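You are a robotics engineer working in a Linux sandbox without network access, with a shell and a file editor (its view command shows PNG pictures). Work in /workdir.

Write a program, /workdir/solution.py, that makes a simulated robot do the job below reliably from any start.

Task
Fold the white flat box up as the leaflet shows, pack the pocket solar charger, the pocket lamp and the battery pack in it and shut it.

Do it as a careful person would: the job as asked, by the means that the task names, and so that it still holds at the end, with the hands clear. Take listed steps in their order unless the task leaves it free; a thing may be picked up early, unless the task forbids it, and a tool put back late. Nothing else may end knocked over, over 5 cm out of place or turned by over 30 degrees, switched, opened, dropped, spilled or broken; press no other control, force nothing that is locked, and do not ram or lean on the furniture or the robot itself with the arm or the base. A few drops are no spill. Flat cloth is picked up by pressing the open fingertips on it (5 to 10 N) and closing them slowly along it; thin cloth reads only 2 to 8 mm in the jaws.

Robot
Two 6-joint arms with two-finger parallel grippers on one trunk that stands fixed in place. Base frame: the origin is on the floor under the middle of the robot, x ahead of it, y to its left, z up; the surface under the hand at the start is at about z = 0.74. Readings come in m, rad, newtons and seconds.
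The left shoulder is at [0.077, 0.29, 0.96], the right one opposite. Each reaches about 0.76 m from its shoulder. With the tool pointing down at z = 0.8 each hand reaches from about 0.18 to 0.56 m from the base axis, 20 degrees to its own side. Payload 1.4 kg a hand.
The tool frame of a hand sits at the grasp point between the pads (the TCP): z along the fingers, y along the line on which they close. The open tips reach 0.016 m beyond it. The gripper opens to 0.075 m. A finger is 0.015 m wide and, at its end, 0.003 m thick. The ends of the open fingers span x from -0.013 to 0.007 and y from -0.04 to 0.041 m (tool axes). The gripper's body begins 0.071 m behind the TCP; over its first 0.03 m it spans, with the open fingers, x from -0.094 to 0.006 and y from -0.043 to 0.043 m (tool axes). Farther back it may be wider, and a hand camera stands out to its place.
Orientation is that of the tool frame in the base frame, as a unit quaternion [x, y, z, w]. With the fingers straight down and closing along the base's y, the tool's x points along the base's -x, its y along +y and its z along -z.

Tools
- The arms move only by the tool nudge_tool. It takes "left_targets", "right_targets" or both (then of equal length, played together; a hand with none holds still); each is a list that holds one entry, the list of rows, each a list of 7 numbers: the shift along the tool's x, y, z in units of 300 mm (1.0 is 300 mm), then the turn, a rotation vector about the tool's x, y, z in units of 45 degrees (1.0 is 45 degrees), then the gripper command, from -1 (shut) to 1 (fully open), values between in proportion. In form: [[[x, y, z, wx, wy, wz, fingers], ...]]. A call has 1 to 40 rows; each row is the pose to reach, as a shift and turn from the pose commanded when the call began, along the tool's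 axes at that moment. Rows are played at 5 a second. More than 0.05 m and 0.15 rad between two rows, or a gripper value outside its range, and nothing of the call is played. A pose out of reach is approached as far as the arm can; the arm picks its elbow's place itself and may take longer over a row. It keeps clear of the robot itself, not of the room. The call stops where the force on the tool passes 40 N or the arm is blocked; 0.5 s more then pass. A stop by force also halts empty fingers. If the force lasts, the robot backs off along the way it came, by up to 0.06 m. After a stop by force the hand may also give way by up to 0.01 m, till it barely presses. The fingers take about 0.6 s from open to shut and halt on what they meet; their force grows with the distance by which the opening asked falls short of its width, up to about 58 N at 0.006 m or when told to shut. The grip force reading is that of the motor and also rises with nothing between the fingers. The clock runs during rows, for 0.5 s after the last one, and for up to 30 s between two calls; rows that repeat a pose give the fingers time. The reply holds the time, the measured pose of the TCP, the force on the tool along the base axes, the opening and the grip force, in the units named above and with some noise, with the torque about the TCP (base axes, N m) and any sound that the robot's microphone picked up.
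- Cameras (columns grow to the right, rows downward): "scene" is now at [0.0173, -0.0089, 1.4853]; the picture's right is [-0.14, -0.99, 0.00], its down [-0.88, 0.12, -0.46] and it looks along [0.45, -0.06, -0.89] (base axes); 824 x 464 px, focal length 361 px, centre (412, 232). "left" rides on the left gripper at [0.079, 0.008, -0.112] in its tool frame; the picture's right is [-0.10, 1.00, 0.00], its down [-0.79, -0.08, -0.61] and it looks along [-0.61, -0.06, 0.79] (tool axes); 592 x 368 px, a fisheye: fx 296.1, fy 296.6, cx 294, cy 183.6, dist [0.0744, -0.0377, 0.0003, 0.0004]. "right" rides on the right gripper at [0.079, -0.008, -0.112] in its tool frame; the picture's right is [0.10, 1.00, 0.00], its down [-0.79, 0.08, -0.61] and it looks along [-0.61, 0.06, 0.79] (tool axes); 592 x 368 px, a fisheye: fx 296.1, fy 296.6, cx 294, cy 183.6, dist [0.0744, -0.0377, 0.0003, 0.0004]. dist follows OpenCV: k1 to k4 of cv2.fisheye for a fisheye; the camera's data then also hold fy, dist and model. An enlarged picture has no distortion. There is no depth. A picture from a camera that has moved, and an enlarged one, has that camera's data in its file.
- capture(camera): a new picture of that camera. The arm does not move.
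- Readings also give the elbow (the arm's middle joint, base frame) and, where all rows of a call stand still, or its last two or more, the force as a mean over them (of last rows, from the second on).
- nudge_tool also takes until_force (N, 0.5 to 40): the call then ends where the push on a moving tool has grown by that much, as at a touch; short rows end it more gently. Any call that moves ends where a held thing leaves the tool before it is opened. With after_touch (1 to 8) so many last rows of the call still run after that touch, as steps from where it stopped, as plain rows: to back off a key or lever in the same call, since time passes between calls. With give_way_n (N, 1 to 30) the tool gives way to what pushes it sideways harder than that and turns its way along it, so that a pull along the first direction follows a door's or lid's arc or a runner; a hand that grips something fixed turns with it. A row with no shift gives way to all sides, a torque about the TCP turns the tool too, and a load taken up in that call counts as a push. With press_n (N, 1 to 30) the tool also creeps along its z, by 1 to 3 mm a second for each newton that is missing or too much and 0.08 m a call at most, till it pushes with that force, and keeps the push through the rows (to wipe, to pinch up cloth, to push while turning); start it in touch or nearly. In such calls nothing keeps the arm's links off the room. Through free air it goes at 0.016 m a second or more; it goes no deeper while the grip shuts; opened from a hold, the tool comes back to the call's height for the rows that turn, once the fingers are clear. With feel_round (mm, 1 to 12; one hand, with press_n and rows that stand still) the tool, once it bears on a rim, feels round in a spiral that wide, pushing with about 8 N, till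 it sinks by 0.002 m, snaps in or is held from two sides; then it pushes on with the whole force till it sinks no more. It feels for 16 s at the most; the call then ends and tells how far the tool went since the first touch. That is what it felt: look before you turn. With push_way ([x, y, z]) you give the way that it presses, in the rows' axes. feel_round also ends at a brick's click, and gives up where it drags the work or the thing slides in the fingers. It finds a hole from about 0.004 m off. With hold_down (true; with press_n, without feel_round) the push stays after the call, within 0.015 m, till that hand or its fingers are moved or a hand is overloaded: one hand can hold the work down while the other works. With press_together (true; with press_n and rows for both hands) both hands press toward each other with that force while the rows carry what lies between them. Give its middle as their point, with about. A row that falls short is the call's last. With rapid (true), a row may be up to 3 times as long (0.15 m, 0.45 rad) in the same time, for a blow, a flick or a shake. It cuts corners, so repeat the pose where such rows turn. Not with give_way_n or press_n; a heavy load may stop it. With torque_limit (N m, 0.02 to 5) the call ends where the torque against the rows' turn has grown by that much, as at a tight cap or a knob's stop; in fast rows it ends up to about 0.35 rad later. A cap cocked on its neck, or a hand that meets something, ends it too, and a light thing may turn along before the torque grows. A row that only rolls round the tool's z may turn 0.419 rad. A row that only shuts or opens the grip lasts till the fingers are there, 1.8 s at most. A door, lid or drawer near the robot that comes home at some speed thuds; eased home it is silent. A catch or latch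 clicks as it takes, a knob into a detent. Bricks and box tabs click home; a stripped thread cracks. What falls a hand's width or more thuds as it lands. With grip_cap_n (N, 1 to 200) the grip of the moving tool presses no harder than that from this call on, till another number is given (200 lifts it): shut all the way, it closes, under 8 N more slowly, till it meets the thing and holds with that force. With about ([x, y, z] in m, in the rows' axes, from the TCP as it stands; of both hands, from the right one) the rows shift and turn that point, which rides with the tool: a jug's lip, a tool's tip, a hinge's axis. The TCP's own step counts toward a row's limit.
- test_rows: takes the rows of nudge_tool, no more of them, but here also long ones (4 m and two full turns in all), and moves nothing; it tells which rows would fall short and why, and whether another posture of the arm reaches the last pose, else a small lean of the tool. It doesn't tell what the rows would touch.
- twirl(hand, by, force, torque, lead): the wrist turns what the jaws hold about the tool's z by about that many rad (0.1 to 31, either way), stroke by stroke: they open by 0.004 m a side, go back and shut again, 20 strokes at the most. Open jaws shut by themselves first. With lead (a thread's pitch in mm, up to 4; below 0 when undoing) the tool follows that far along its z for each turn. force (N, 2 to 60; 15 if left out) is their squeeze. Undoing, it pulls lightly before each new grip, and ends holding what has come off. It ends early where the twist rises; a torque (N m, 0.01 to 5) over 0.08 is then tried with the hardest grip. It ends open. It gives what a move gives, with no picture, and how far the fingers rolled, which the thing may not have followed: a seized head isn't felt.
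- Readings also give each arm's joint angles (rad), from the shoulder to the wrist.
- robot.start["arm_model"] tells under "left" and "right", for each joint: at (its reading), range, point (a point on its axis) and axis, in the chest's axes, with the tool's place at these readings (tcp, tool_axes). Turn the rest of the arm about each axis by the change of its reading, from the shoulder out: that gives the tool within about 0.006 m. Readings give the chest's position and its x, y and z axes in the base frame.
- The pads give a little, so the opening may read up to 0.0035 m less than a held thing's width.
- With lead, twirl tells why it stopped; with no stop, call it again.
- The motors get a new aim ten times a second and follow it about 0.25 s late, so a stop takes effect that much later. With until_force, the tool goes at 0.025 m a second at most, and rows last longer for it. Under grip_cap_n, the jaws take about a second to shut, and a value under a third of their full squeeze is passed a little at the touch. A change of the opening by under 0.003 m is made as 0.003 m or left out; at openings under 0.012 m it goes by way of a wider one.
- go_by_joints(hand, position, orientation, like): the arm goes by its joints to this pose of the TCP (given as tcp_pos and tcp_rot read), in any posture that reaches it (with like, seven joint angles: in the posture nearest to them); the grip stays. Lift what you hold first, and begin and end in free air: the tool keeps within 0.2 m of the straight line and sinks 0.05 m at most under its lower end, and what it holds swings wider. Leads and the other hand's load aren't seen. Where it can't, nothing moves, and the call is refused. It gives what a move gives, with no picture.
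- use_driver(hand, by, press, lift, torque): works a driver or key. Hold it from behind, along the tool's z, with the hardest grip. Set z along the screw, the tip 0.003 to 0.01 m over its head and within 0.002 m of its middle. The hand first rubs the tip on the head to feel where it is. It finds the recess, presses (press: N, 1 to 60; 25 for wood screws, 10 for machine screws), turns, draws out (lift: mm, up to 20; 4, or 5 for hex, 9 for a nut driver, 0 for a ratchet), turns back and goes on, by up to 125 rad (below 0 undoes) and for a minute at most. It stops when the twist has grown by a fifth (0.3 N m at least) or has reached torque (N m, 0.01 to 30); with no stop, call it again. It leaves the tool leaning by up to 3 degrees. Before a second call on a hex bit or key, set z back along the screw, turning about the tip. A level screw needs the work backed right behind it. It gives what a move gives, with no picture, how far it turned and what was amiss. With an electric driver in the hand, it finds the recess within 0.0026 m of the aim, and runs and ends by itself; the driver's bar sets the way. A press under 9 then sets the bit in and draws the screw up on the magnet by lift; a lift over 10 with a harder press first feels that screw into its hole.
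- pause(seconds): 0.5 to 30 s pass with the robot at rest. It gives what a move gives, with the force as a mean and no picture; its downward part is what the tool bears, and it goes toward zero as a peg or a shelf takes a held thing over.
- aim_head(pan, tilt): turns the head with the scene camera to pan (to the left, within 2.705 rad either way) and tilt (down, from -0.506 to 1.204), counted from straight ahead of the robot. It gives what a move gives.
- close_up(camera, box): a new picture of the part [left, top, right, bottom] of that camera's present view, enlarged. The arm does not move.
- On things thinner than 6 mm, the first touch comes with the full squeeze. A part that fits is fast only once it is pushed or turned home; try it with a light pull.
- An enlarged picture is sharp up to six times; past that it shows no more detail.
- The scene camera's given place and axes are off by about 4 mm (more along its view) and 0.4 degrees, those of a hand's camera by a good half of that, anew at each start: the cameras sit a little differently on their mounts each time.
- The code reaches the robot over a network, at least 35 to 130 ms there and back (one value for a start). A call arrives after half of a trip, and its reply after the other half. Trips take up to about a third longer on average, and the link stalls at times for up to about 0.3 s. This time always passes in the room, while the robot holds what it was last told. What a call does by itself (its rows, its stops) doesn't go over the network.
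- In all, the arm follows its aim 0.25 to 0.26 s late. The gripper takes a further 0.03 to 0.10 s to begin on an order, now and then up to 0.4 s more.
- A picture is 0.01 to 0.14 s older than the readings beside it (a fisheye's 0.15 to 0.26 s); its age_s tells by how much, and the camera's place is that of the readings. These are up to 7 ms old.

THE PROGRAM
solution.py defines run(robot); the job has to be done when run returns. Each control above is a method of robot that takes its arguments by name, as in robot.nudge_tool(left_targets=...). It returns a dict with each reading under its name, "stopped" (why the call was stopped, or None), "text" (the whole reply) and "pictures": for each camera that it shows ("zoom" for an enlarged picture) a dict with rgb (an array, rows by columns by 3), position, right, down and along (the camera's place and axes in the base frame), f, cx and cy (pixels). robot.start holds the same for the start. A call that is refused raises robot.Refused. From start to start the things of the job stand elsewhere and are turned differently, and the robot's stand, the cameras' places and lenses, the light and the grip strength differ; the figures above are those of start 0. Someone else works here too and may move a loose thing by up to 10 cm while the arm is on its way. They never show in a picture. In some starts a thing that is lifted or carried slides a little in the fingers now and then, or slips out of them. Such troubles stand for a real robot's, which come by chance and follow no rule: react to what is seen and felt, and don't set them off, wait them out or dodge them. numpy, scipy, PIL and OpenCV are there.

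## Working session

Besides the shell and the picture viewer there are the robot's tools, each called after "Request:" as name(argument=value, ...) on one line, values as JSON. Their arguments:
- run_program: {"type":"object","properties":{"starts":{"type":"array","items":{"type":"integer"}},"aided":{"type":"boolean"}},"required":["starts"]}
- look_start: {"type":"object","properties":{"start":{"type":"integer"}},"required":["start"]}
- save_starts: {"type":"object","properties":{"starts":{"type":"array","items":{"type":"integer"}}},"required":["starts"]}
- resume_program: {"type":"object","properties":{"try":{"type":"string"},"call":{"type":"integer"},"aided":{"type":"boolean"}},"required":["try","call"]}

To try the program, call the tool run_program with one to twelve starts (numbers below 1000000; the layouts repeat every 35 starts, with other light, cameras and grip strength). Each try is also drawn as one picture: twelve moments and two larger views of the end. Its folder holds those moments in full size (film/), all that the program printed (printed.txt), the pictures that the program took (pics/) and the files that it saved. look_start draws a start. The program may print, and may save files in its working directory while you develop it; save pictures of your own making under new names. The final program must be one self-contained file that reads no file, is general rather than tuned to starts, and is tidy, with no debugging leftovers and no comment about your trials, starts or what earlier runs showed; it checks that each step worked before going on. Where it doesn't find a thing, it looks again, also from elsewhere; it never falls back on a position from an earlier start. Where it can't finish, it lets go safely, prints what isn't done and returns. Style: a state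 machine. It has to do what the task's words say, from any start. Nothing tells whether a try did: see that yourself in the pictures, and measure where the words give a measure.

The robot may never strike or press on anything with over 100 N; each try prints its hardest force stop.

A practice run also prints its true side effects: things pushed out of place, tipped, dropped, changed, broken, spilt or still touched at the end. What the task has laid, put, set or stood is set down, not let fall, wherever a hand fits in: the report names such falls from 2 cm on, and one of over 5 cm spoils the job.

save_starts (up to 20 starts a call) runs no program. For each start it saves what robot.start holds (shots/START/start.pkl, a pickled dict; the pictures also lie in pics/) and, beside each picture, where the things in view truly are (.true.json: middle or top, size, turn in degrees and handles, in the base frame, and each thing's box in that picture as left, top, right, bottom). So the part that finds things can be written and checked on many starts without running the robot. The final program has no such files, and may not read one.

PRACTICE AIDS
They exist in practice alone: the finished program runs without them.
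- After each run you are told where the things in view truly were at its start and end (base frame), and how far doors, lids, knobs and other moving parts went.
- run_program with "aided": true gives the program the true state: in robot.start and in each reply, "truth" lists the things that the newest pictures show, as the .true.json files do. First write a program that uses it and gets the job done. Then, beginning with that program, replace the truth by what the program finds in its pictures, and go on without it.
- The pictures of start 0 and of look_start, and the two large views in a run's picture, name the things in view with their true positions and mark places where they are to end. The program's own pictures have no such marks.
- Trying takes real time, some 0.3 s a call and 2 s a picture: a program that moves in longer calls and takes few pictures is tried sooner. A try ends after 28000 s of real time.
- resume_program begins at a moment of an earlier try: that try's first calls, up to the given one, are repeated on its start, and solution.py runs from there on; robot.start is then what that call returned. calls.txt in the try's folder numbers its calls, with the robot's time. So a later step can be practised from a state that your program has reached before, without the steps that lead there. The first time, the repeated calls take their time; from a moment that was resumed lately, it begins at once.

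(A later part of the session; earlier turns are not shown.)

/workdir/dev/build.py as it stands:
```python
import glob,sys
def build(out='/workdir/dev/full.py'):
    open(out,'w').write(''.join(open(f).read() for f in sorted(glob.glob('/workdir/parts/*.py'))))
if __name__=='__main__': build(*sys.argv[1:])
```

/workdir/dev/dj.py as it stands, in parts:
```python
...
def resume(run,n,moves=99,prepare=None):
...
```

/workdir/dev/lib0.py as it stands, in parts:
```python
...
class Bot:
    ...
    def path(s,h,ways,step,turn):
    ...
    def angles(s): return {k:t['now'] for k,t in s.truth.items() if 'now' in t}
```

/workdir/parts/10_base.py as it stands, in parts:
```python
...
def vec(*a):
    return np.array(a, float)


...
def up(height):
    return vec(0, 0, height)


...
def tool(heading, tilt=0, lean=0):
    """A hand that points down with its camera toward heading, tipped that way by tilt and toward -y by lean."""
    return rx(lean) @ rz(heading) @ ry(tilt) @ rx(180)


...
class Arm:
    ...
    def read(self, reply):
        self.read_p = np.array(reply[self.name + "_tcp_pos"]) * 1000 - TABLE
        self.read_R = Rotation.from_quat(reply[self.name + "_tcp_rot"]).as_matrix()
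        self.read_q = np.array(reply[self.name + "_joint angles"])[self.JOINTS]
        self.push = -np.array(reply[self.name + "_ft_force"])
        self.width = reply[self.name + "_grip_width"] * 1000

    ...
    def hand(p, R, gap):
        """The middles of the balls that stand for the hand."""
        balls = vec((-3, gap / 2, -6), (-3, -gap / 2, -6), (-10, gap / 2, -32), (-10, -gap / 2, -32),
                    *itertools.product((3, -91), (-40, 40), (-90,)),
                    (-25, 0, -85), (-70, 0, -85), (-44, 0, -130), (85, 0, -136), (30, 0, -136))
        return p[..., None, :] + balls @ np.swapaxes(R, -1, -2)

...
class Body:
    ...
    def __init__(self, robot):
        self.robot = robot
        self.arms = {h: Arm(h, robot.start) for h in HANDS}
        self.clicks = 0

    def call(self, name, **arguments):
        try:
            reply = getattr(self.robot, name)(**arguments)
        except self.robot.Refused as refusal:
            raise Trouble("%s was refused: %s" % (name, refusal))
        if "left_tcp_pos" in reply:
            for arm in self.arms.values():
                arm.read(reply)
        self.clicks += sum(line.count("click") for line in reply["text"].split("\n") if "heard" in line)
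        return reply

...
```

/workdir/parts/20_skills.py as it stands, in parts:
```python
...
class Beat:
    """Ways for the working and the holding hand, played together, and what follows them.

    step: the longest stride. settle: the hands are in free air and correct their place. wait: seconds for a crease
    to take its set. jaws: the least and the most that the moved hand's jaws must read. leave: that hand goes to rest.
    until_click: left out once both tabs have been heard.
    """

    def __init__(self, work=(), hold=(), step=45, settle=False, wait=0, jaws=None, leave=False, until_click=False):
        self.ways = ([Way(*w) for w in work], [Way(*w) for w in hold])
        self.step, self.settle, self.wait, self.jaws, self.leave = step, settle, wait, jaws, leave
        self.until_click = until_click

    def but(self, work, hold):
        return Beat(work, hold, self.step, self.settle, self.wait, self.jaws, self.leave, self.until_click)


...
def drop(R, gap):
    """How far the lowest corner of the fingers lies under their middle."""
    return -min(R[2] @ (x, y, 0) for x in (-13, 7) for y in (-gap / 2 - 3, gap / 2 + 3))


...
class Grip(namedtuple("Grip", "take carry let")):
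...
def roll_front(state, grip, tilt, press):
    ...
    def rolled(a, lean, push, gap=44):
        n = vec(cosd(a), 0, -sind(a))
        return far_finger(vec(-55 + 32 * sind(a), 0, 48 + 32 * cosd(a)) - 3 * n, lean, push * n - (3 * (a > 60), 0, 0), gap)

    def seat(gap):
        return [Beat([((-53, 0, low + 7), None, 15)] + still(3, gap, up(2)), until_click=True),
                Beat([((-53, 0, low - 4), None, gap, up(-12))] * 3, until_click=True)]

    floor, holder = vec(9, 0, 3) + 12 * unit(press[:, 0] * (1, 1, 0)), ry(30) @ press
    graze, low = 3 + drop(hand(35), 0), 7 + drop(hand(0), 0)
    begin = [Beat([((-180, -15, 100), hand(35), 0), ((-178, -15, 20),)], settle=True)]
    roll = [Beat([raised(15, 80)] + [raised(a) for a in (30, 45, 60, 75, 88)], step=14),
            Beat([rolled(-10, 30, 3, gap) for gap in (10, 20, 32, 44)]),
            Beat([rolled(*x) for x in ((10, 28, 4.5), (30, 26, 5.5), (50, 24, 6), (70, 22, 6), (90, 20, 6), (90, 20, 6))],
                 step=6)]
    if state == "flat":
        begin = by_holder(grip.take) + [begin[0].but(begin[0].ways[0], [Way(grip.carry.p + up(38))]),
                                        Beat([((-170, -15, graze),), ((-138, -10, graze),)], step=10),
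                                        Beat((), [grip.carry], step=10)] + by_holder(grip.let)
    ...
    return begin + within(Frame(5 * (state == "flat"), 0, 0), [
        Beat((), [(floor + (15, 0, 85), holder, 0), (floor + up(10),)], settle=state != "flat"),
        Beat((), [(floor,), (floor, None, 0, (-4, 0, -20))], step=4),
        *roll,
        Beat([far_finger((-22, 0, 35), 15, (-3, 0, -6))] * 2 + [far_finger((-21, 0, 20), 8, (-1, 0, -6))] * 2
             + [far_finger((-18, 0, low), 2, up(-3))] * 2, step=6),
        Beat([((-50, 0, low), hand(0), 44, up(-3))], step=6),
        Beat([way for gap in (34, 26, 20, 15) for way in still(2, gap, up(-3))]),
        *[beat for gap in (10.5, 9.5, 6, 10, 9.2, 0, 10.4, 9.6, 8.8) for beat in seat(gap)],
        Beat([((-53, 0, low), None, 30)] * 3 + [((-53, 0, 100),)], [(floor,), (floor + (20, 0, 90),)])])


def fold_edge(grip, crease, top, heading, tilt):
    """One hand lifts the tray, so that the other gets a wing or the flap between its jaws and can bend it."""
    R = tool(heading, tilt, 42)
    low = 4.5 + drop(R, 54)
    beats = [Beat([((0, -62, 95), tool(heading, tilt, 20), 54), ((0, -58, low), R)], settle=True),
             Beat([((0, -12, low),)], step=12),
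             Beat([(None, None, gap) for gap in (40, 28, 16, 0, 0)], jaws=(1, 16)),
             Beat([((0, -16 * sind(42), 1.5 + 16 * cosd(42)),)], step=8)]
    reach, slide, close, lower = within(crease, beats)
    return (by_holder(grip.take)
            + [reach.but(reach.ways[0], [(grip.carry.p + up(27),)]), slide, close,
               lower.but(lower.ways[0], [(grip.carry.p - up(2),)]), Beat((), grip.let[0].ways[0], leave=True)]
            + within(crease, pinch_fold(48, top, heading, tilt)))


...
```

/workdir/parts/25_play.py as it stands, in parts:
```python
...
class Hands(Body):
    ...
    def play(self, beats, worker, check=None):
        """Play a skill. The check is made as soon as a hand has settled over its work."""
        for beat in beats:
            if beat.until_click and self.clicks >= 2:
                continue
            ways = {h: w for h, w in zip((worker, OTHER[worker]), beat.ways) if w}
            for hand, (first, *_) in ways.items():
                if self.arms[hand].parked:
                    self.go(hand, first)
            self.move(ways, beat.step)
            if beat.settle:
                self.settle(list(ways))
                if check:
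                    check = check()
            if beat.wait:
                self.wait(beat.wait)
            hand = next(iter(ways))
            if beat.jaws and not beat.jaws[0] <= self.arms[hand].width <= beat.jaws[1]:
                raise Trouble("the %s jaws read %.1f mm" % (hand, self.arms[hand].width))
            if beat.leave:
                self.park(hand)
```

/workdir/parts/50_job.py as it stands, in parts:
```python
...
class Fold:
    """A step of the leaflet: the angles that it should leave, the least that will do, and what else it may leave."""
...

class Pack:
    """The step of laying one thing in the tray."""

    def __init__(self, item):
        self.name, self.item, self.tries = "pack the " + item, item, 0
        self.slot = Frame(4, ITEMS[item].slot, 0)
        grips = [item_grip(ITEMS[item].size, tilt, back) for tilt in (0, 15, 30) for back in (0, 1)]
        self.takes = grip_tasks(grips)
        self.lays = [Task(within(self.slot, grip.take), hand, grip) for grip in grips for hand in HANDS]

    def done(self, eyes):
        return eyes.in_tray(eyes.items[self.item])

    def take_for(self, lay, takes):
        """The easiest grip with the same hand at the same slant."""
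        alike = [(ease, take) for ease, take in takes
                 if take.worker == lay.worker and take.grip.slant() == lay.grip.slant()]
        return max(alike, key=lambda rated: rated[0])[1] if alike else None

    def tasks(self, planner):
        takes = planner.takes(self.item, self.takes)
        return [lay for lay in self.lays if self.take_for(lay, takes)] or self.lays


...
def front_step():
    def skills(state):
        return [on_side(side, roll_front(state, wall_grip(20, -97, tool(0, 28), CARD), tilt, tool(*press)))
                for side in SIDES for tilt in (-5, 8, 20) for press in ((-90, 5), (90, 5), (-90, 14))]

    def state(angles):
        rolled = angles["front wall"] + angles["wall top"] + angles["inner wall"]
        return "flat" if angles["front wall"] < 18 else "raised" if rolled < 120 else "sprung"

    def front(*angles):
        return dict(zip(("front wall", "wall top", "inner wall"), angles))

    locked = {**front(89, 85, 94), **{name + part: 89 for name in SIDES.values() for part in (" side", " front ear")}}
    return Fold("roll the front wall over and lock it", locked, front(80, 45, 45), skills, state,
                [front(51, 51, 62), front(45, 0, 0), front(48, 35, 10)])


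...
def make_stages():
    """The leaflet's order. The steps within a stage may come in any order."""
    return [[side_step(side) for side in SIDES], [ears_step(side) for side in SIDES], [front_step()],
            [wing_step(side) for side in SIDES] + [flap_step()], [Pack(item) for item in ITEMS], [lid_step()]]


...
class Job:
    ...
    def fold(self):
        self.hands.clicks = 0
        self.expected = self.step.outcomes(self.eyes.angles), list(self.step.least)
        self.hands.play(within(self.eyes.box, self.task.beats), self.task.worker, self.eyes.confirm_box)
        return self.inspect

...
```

```bash
cd /workdir; cat > dev/ed.py <<'E'
def sub(f,a,b,n=1):
    s=open('/workdir/parts/'+f).read(); assert s.count(a)==n,(f,a,s.count(a)); open('/workdir/parts/'+f,'w').write(s.replace(a,b))
def span(f,a,b,new):
    s=open('/workdir/parts/'+f).read(); i=s.index(a); j=s.index(b,i) if b else len(s); open('/workdir/parts/'+f,'w').write(s[:i]+new+s[j:])
E
cd dev; python3 - <<'E'
from ed import *
span('20_skills.py','    def seat(gap):','    floor, holder = vec(9','''    def seat(gap):
        stroke = [((-53, 0, low + 14 - 4 * k), None, gap, up(-3.5 * k)) for k in (0, 1, 2, 3, 4, 4)]
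        return Beat([((-53, 0, low + 14), None, 16)] * 3 + stroke, until_click=True)

''')
sub('20_skills.py','''    graze, low = 3 + drop(hand(35), 0), 7 + drop(hand(0), 0)
''','''    graze, low, edge = 3 + drop(hand(35), 0), 7 + drop(hand(0), 0), vec(-49, 0, 49)
    lock = [seat(gap) for gap in (9.4, 8.8, 8.2, 7.6, 9.2, 8.4, 0, 9.6, 9, 8.4, 7.8, 7)]
    lock += [Beat([((-53, 0, low + 8), None, 24)] * 3 + [((-53, 0, 80),)])]
    press_home = [Beat([(edge + up(25), tool(-90 + 50 * np.sign(tilt), tilt), 0), (), (edge + up(5),)]),
                  Beat([(edge,), (edge, None, 0, up(-22)), (), (edge,)], step=4), Beat([(edge + up(50),)])]
    if state == "shut":
        return [Beat([((-53, 0, 100), hand(0), 40), ((-53, 0, 65),)], settle=True)] + lock + press_home
''')
span('20_skills.py','        *[beat for gap in (10.5','\n\ndef fold_edge','''        *lock, Beat((), [(floor,), (floor + (20, 0, 90),)], leave=True), *press_home])
''')
sub('20_skills.py','until_click: left out once both tabs have been heard.','until_click: left out once the tabs have been heard to click.')
sub('10_base.py','self.clicks = 0','self.clicked = False')
sub('10_base.py','''self.clicks += sum(line.count("click") for line in reply["text"].split("\\n") if "heard" in line)''','''self.clicked |= bool(re.search(r"heard.*click", reply["text"]))''')
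sub('25_play.py','self.clicks >= 2','self.clicked')
sub('50_job.py','self.hands.clicks = 0','self.hands.clicked = False')
sub('50_job.py','''class Pack:
''','''class Lock(Fold):
    """A fold that is only done once its tabs have clicked."""

    def done(self, eyes):
        return super().done(eyes) and eyes.hands.clicked


class Pack:
''')
sub('50_job.py','''        return "flat" if angles["front wall"] < 18 else "raised" if rolled < 120 else "sprung"
''','''        if angles["front wall"] < 18:
            return "flat"
        return "raised" if rolled < 120 else "sprung" if rolled < 235 else "shut"
''')
sub('50_job.py','return Fold("roll the front','return Lock("roll the front')
sub('50_job.py','front(89, 85, 94)','front(89, 88, 91)')
E
cd ..; python3 dev/build.py; cat > solution.py <<'E'
import sys; sys.path.insert(0,'/workdir/dev')
from dj import *
run=resume('113_start106',312)
E
python3 -c "
import solution,full
for s in ('flat','raised','sprung','shut'): print(len(full.make_stages()[2][0].variants(s)))"
```

```text
36
36
36
36
```

Request:
resume_program(try="113_start106", call=312, aided=true)

```text
start 106: the program ran to its end; ended at 1092 s after 229 calls; force stops 0; side effects: none; picture: runs/124_start106/film.png
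truly, at the start (base frame, m): white flat box middle [0.478, -0.026, 0.741], turned -96.0 degrees; pocket solar charger middle [0.323, 0.115, 0.748], turned -90.0 degrees; white flat box inside top [0.48, -0.026, 0.743], turned -96.0 degrees; pocket lamp middle [0.53, 0.168, 0.749], turned -122.0 degrees; battery pack middle [0.634, 0.125, 0.749], turned -158.0 degrees; white flat box right front ear middle [0.384, -0.135, 0.741], turned to -0.0 degrees (shut 90.0, open 0.0); white flat box inner wall middle [0.349, -0.011, 0.741], turned to -0.0 degrees (shut 90.0, open 0.0); white flat box wall top middle [0.374, -0.014, 0.741], turned to -0.0 degrees (shut 90.0, open 0.0); white flat box front wall middle [0.4, -0.017, 0.741], turned to -0.0 degrees (shut 90.0, open 0.0); white flat box right side middle [0.465, -0.144, 0.741], turned to 0.0 degrees (shut 90.0, open 0.0); white flat box left front ear middle [0.41, 0.102, 0.741], turned to -0.0 degrees (shut 90.0, open 0.0); white flat box right back ear middle [0.543, -0.153, 0.741], turned to 0.0 degrees (shut 90.0, open 0.0); white flat box back wall middle [0.557, -0.035, 0.741], turned to -0.0 degrees (shut 90.0, open 0.0); white flat box left side middle [0.492, 0.093, 0.741], turned to 0.0 degrees (shut 90.0, open 0.0); white flat box right lid wing middle [0.621, -0.151, 0.741], turned to 0.0 degrees (shut 90.0, open 0.0); white flat box left back ear middle [0.57, 0.084, 0.741], turned to 0.0 degrees (shut 90.0, open 0.0)
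truly, at the end (base frame, m): white flat box middle [0.38, -0.039, 0.741], turned -32.0 degrees; white flat box inside top [0.381, -0.038, 0.743], turned -32.0 degrees; battery pack middle [0.342, -0.005, 0.752], turned 147.0 degrees; box leaflet middle [0.6, -0.429, 0.873], turned -83.0 degrees; white plug middle [0.447, -0.747, 0.746], turned 0.0 degrees; white flat box wall top middle [0.352, -0.085, 0.787], turned to 79.7 degrees (shut 90.0, open 0.0); white flat box front wall middle [0.35, -0.087, 0.764], turned to 89.4 degrees (shut 90.0, open 0.0); white flat box inner wall middle [0.354, -0.081, 0.766], turned to 99.2 degrees (shut 90.0, open 0.0); white flat box lid flap middle [0.356, -0.079, 0.766], turned to 89.6 degrees (shut 90.0, open 0.0)
truly, parts that move: white flat box right front ear turns from 90 (shut) to 0 (open) degrees: -0 at the start, -0 to 92.2 on the way, 89.6 at the end; white flat box inner wall turns from 90 (shut) to 0 (open) degrees: -0 at the start, -0 to 107.8 on the way, 99.2 at the end; white flat box wall top turns from 90 (shut) to 0 (open) degrees: -0 at the start, -0 to 93.7 on the way, 79.7 at the end; white flat box front wall turns from 90 (shut) to 0 (open) degrees: -0 at the start, -0 to 90.5 on the way, 89.4 at the end; white flat box right side turns from 90 (shut) to 0 (open) degrees: 0 at the start, 0 to 90.7 on the way, 89.9 at the end; white flat box left front ear turns from 90 (shut) to 0 (open) degrees: -0 at the start, -0 to 92.2 on the way, 89.6 at the end; white flat box right back ear turns from 90 (shut) to 0 (open) degrees: 0 at the start, 0 to 90.3 on the way, 90 at the end; white flat box back wall turns from 90 (shut) to 0 (open) degrees: -0 at the start, -4.3 to 90.6 on the way, 90.5 at the end
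li/l7 [fw87 wt84 iw91] rw/r12 [rw54] Hl(346,-62,47) lw/l15 [lw55] Sl:l(300,180) f/l13 [fl79] sc/r20 l/l20 bp/l20 Hr(392,-38,54) l/l11 [bw90 lid104/91] The box is folded, packed and shut.
t1091
```

```bash
cd /workdir; cat $(ls -d runs/* | tail -1)/trace.txt | cut -c1-170
```

```text
== li/l7 #312 t617 [442.   24.5 -54.7] 4
  agree #318 0.96
  0 #318 r(19 -98 58) F(-0 -0 1) w36.0 rfe 88 rs 84 lfe 88 rbe 88 ls 84 lbe 88 
  1 #319 r(19 -97 27) F(-0 -1 1) w2.0 rs 90 
  2 #323 l(-178 -16 18) F(-1 -1 1) w0.0 r(20 -97 66) F(0 -0 0) w2.0 rs 80 box(-0 -2 -0|10)
  3 #324 l(-144 -12 -0) F(2 -0 -0) w0.0 r(23 -97 65) F(-0 1 -0) w2.0  box(5 -2 -1|11)
  4 #325 l(-144 -12 -0) F(1 -0 0) w0.0 r(23 -100 29) F(-1 -1 -0) w2.0 wt 2 fw 6 rs 91 box(5 -3 -1|1)
  5 #326 l(-143 -12 -0) F(1 -0 -1) w0.0 r(23 -101 98) F(-0 -0 1) w36.0 fw 2 rs 84 box(6 -3 -1|1)
  6 #327 l(-143 -12 -0) F(1 -0 0) w0.0 r(17 -13 13) F(-0 -0 -1) w0.0  box(7 -4 -1|1)
  7 #328 l(-143 -12 -0) F(1 1 -0) w0.0 r(16 -15 -1) F(-4 -1 -20) w0.0 fw 4 box(8 -3 -1|0)
  8 #329 l(-53 -4 81) F(3 2 -0) w0.0 r(16 -15 -2) F(-3 -1 -21) w0.0 iw 6 wt 7 fw 84 box(8 -3 -1|0)
  9 #330 l(-66 1 76) F(2 1 -0) w43.8 r(16 -15 -2) F(-5 -2 -20) w0.0 fw 89 box(8 -3 -1|0)
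  10 #331 l(-46 -1 39) F(-0 -0 -6) w44.1 r(16 -15 -2) F(-4 -0 -21) w0.0 rfe 92 iw 12 wt 79 fw 85 rs 87 lfe 92 ls 87 box(8 -3 -1|0)
  11 #332 l(-32 -1 5) F(0 1 -2) w44.1 r(16 -15 -2) F(-4 -1 -20) w0.0 rfe 89 iw 33 wt 94 rs 90 lfe 89 ls 90 box(7 -4 -1|0)
  12 #333 l(-32 0 6) F(-4 -1 -0) w44.1 r(16 -15 -2) F(-4 -0 -21) w0.0  box(7 -4 -1|0)
   STOP 334 stopped in row 6 (left hand): the held thing left the tool; the commanded pose is now the 
   STOP 335 stopped in row 2 (left hand): the held thing left the tool; the commanded pose is now the 
   STOP 336 stopped in row 13 (left hand): the held thing left the tool; the commanded pose is now the
   STOP 337 stopped in row 6 (left hand): the held thing left the tool; the commanded pose is now the 
  13 #338 l(-49 0 1) F(1 -0 -0) w15.1 r(15 -10 -2) F(-2 -0 -20) w0.0 iw 101 wt 72 fw 89 box(5 -3 -1|0)
  14 #339 l(-51 3 0) F(1 1 -12) w10.7 r(15 -10 -2) F(-3 -1 -19) w0.0 iw 108 wt 70 box(5 -3 -1|0)
   TEXT 340 heard: click, click
  15 #340 l(-51 3 -2) F(-2 -2 -13) w9.3 r(15 -10 -2) F(-3 -0 -19) w0.0 iw 97 wt 83 box(5 -3 -1|0)
  26 #341 l(-51 2 78) F(-1 -0 1) w24.4 r(15 -10 -2) F(-4 -1 -20) w0.0  box(5 -3 -1|0)
  27 #343 l(-51 2 78) F(-1 0 0) w24.4  box(5 -3 -1|0)
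  28 #344 l(-43 -0 53) F(-1 -1 0) w0.0  box(5 -3 -1|0)
  29 #345 l(-45 -0 47) F(2 1 1) w0.0 iw 95 box(4 -3 -1|0)
  30 #346 l(-45 1 97) F(1 -0 1) w0.0  box(4 -3 -1|0)
  agree #348 0.97
  seen #349 [443.   18.5 -55. ] fw87 wt84 iw91 
== rw/r12 #349 t698 [443.   18.5 -55. ] 35
  agree #354 0.95
  0 #354 l(-52 -60 59) F(1 2 -0) w35.7  
  1 #355 l(-51 -59 29) F(0 0 -1) w9.0  
  2 #359 l(-53 -60 57) F(0 0 1) w9.0 r(165 -152 25) F(-0 2 1) w54.5  
  3 #360 l(-52 -60 56) F(-0 -1 2) w9.0 r(162 -104 28) F(-0 1 -1) w54.5  
  4 #361 l(-52 -60 56) F(-1 1 2) w9.0 r(164 -100 31) F(1 0 -0) w2.3 iw 97 bw -4 rw 46 box(-2 1 1|1)
  5 #362 l(-50 -60 31) F(1 0 -0) w9.0 r(167 -100 19) F(1 0 0) w2.0 bw 0 lid -5 fl 3 box(2 1 1|1)
  6 #364 r(167 -100 19) F(0 0 -1) w2.0  box(2 1 1|2)
  7 #366 r(168 -80 23) F(-0 1 -2) w2.0 rw 100 box(6 10 -1|1)
  8 #367 r(163 -126 99) F(-0 -1 -1) w30.2 rw 55 lid 0 box(2 1 1|0)
  agree #369 0.97
  seen #370 [445.5  17.5 -53.2] rw54 
== Hl(346,-62,47) #370 t739 [445.5  17.5 -53.2] 
  agree #376 0.97
  0 #376 l(-52 59 58) F(-0 -1 0) w36.0  
  1 #377 l(-52 60 29) F(-1 -0 -1) w8.7  
  0 #379 l(-49 59 97) F(-0 1 1) w35.7  box(7 -1 -1|0)
  agree #381 0.96
  seen #382 [351.5 -57.5  46.8]  
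== lw/l15 #382 t770 [351.5 -57.5  46.8] 18
  agree #388 0.96
  0 #388 r(-54 61 58) F(1 0 0) w36.0  
  1 #389 r(-52 60 29) F(-1 -0 -1) w9.0  
  2 #393 l(165 150 25) F(0 0 1) w53.9 r(-52 60 56) F(-0 -0 1) w9.0  
  3 #394 l(164 104 26) F(-0 -0 1) w53.9 r(-52 59 56) F(1 -0 1) w9.0  
  4 #395 l(163 105 25) F(0 -1 -1) w7.8 r(-53 58 56) F(-0 0 0) w9.0 wt 81 bw -3 lw 31 box(-1 -3 -2|1)
  5 #396 l(167 100 16) F(0 -0 -0) w2.3 r(-49 59 31) F(-0 0 -1) w9.0 iw 99 bw 0 lw 47 lid -4 box(3 -3 -3|1)
  6 #399 l(167 100 16) F(0 -1 -1) w2.3  box(3 -3 -3|2)
  7 #401 l(168 83 21) F(-0 -1 -3) w2.3 lw 100 box(5 -7 -2|1)
  8 #402 l(164 125 102) F(-0 1 1) w30.2 lw 55 lid -0 box(3 -2 -3|0)
  agree #404 0.96
  seen #405 [355.5 -56.5  45.2] lw55 
== Sl:l(300,180) #405 t821 [355.5 -56.5  45.2] 
  0 #409 l(281 35 42) F(-0 1 -0) w56.3  
  confirm lamp [-0.1  2.   0.1]
  0 #411 l(282 37 41) F(-1 4 0) w56.3  
  1 #412 l(282 37 3) F(0 -1 0) w33.1  
  0 #417 l(133 212 5) F(1 0 0) w33.1  
  1 #418 l(133 213 78) F(0 -1 0) w41.2  
  agree #420 0.96
  seen #421 [355.5 -56.5  45. ]  
== f/l13 #421 t849 [355.5 -56.5  45. ] 4
  agree #426 0.96
  0 #426 r(-54 -59 57) F(-1 -1 0) w36.0  
  1 #427 r(-53 -61 31) F(0 0 -0) w8.7  
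  2 #431 l(261 1 23) F(-1 2 1) w54.2 r(-52 -60 57) F(1 1 0) w8.7  
  3 #432 l(213 -1 28) F(-2 -0 1) w54.2 r(-52 -60 57) F(0 0 1) w8.7  
  4 #433 l(214 -1 30) F(0 0 -1) w5.8 r(-57 -60 56) F(-0 0 0) w8.7 lid 4 fl 37 box(-6 -1 -1|2)
  5 #434 l(212 -1 17) F(-1 -1 -1) w2.0 r(-57 -60 31) F(2 -0 -4) w8.7 fl 44 box(-5 -1 -1|0)
  6 #436 l(212 -1 17) F(-0 -1 -1) w2.0  box(-5 -1 -1|0)
  7 #438 l(186 0 11) F(0 1 -2) w2.0 lid 0 fl 139 box(-6 2 -2|0)
  8 #439 l(213 0 102) F(-0 0 0) w29.9 fl 78 box(-4 1 -1|0)
  agree #441 0.95
  seen #442 [352.  -58.5  44.3] fl79 
== sc/r20 #442 t896 [352.  -58.5  44.3] 
  0 #446 r(-297 -200 43) F(-1 -0 -0) w69.9  
  confirm solar charger [ 0.6 -2.5  1.5]
  0 #448 r(-300 -203 44) F(-0 -0 0) w69.9  
  1 #449 r(-299 -202 6) F(0 -1 -0) w47.3  
  agree #454 0.94
  0 #455 r(-4 -51 9) F(-1 1 -1) w47.3  
  1 #456 r(-6 -50 79) F(-1 1 1) w55.4  
  agree #458 0.95
  seen #459 [352.  -58.   44.3]   s(7 -51 1)
== l/l20 #459 t923 [352.  -58.   44.3] 
  0 #463 l(136 212 44) F(0 2 -0) w56.0  
  confirm lamp [-1.6  0.1  0.1]
  0 #465 l(135 212 43) F(-0 2 1) w56.0  
  1 #466 l(135 212 4) F(-1 -0 0) w33.1  
  agree #471 0.97
  0 #472 l(-6 3 8) F(0 -1 1) w33.1  
  1 #473 l(-5 5 79) F(-0 -1 2) w41.2  
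  agree #475 0.95
  seen #475 [352.5 -58.   44.3]   s(6 -52 1) l(3 1 -0)
== bp/l20 #475 t955 [352.5 -58.   44.3] 
  0 #479 l(378 -10 44) F(1 -0 1) w60.0  
  confirm battery pack [2.  3.4 0. ]
  0 #481 l(387 -8 49) F(0 -1 0) w60.0  
  1 #482 l(387 -8 11) F(0 -1 -0) w37.1  
  agree #487 0.95
  0 #488 l(4 52 14) F(-1 -1 -3) w37.1  
  1 #489 l(3 52 83) F(0 -0 1) w45.2  
  agree #492 0.95
  seen #492 [352.5 -58.   44.3]   s(6 -51 1) l(3 0 1) b(10 48 -2)
== Hr(392,-38,54) #492 t988 [352.5 -58.   44.3] 
  agree #497 0.94
  0 #497 r(-54 60 56) F(-0 -0 0) w36.2  
  1 #498 r(-54 61 27) F(2 1 -1) w9.3  box(-1 -0 -1|0)
  0 #500 r(-54 58 97) F(1 1 1) w36.2  box(-6 0 -1|0)
  agree #502 0.94
  seen #502 [390.  -42.   53.8]   s(6 -51 1) l(3 0 1) b(11 47 -1)
== l/l11 #502 t1008 [390.  -42.   53.8] 26
  agree #508 0.95
  0 #508 l(212 1 49) F(1 1 -1) w36.0 r(-38 -96 53) F(0 -0 0) w30.2  
  1 #509 l(212 1 49) F(0 -1 -1) w36.0 r(-15 -97 35) F(1 -1 -10) w2.0  
  2 #510 l(208 4 17) F(-0 -0 -1) w2.0 r(-15 -97 35) F(1 0 -11) w2.0  
  3 #512 l(138 3 128) F(0 -2 0) w2.0 r(-15 -97 35) F(1 0 -11) w2.0 bw 42 lid 12 fl 76 
  4 #513 l(183 51 13) F(-1 0 0) w0.0 r(-15 -97 35) F(1 -1 -9) w2.0 bw 19 lid 1 
  5 #514 l(45 50 109) F(-2 -2 0) w0.0 r(-15 -97 35) F(1 0 -10) w2.0 lbe 90 lid 12 
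  6 #515 l(37 83 109) F(-2 2 -1) w62.6 r(-15 -97 35) F(2 1 -10) w2.0 lid 22 
  7 #517 l(26 82 98) F(-3 0 -2) w62.6 r(-14 -97 35) F(2 -0 -11) w2.0  
  8 #518 l(27 85 100) F(-2 -0 -0) w62.6 r(-49 -121 79) F(0 -1 2) w23.8 bw 91 
  9 #519 l(27 85 100) F(-1 -2 -0) w62.6 r(-49 -127 83) F(-1 0 -0) w0.0  
  10 #522 l(27 85 101) F(0 -1 -1) w62.6 r(14 -121 96) F(-1 1 -1) w0.0  
  11 #523 l(25 58 99) F(-1 -4 -2) w62.9 r(6 -89 89) F(1 6 -1) w0.0 rw 106 lw 103 fl 78 
  12 #524 l(19 58 95) F(-3 -5 -4) w62.9 r(-2 -88 82) F(3 6 -2) w0.0 lid 29 fl 75 
  13 #525 l(13 58 88) F(-3 -7 -6) w62.9 r(-10 -87 72) F(3 4 0) w0.0 lid 37 
  14 #526 l(9 58 81) F(-1 -6 -5) w62.9 r(-15 -87 62) F(2 4 2) w0.0 lid 48 fl 72 
  15 #527 l(8 58 76) F(-2 -5 -5) w62.9 r(-18 -86 53) F(3 3 2) w0.0 lid 58 
  16 #528 l(-5 75 73) F(-1 3 -1) w62.6 r(-9 -118 61) F(1 -0 -1) w0.0 rw 88 lw 86 lid 55 box(-3 4 1|0)
  17 #529 l(-6 76 72) F(-1 3 -2) w62.6 r(-64 -25 98) F(-0 0 -0) w0.0  box(-3 4 1|0)
  18 #530 l(-9 79 73) F(-1 2 -1) w62.6 r(-35 -27 77) F(5 -1 -0) w0.0 fl 120 box(-5 5 2|0)
  19 #531 l(-13 79 66) F(-3 -1 -2) w62.6 r(-38 -27 66) F(2 -0 -1) w0.0 lid 62 box(-5 5 3|0)
  20 #532 l(-16 79 59) F(-2 0 -3) w62.6 r(-40 -27 57) F(1 0 0) w0.0 lid 68 box(-5 5 3|0)
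  21 #533 l(-17 79 53) F(-2 1 -4) w62.6 r(-43 -27 49) F(2 -0 1) w0.0 lid 73 fl 117 box(-4 6 3|0)
  22 #535 l(-17 79 53) F(-2 1 -2) w62.6 fl 99 box(-4 6 3|0)
  23 #537 l(-17 81 33) F(-0 2 -5) w62.9 lid 90 fl 90 box(-4 7 3|0)
  24 #538 l(1 86 119) F(-0 -0 1) w62.6  box(-4 7 3|0)
  agree #541 0.97
  seen #541 [382.5 -41.5  57.3] bw90 lid104/91  s(7 -58 -2) l(7 -6 -2) b(17 40 -5)
```

View /workdir/runs/124_start106/film.png

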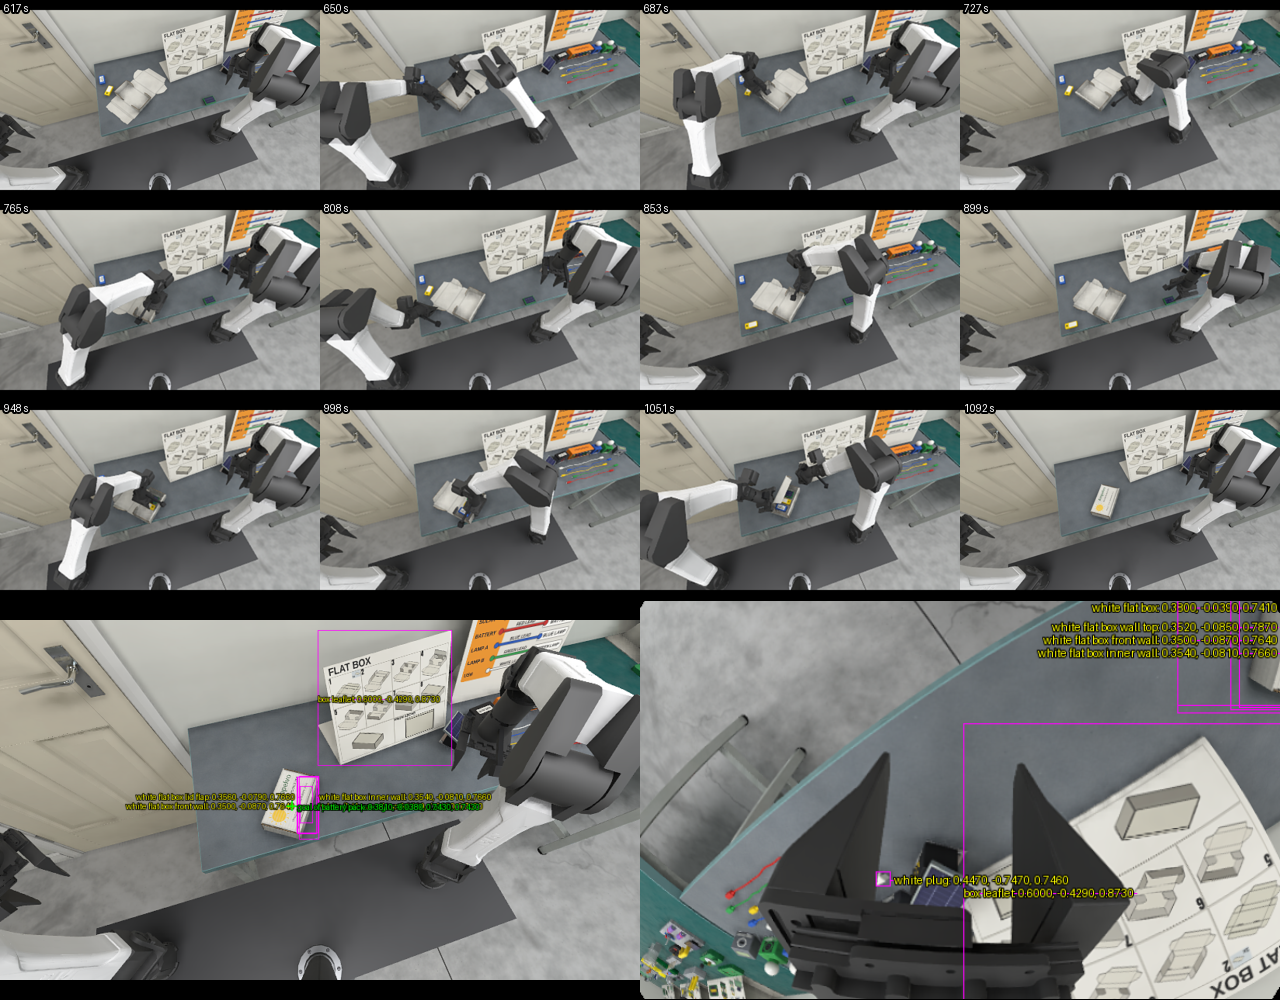

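```bash
cd /workdir; wc -l parts/*.py; ls dev; ls runs | tail -20; cat solution.py
```

```text
   370 parts/10_base.py
    80 parts/15_box.py
   308 parts/20_skills.py
   113 parts/25_play.py
   202 parts/28_view.py
    74 parts/29_room.py
   294 parts/30_plan.py
   292 parts/40_see.py
   310 parts/50_job.py
  2043 total
__pycache__
bot1.py
bot2.py
build.py
c1.py
cal1.py
cal2.py
cal3.py
chk.py
ck
coll.py
core.py
dj.py
dv.py
e1.py
e10.py
e11.py
e12.py
e13.py
e14.py
e15.py
e16.py
e17.py
e18.py
e19.py
e2.py
e20.py
e21.py
e22.py
e23.py
e24.py
e25.py
e26.py
e27.py
e28.py
e29.py
e3.py
e30.py
e31.py
e32.py
e33.py
e34.py
e35.py
e36.py
e37.py
e38.py
e39.py
e4.py
e40.py
e41.py
e42.py
e43.py
e44.py
e45.py
e46.py
e47.py
e48.py
e49.py
e5.py
e50.py
e51.py
e52.py
e53.py
e54.py
e55.py
e56.py
e57.py
e58.py
e59.py
e6.py
e60.py
e61.py
e62.py
e7.py
e8.py
e9.py
ed.py
fric.py
full.py
g1.py
geo.py
h1.py
h2.py
hb.py
hz.py
ik.py
kin0.py
lib0.py
lk.py
m2.py
m3.py
m4.py
m5.py
m6.py
maps.py
model0.py
mont.py
p1.py
p2.py
p3.py
plan1.py
plan2.py
pr1.py
qerr.py
rays.py
rays2.py
reach.py
rect.py
sim.py
sk.py
stiff.py
survey.py
sv.py
108_start63
109_start63
110_start63
111_start74
111_start83
111_start92
112_start105
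112_start106
113_start106
114_start106
115_start106
116_start106
117_start106
118_start106
119_start106
120_start106
121_start106
122_start106
123_start106
124_start106
import sys; sys.path.insert(0,'/workdir/dev')
from dj import *
run=resume('113_start106',312)
```

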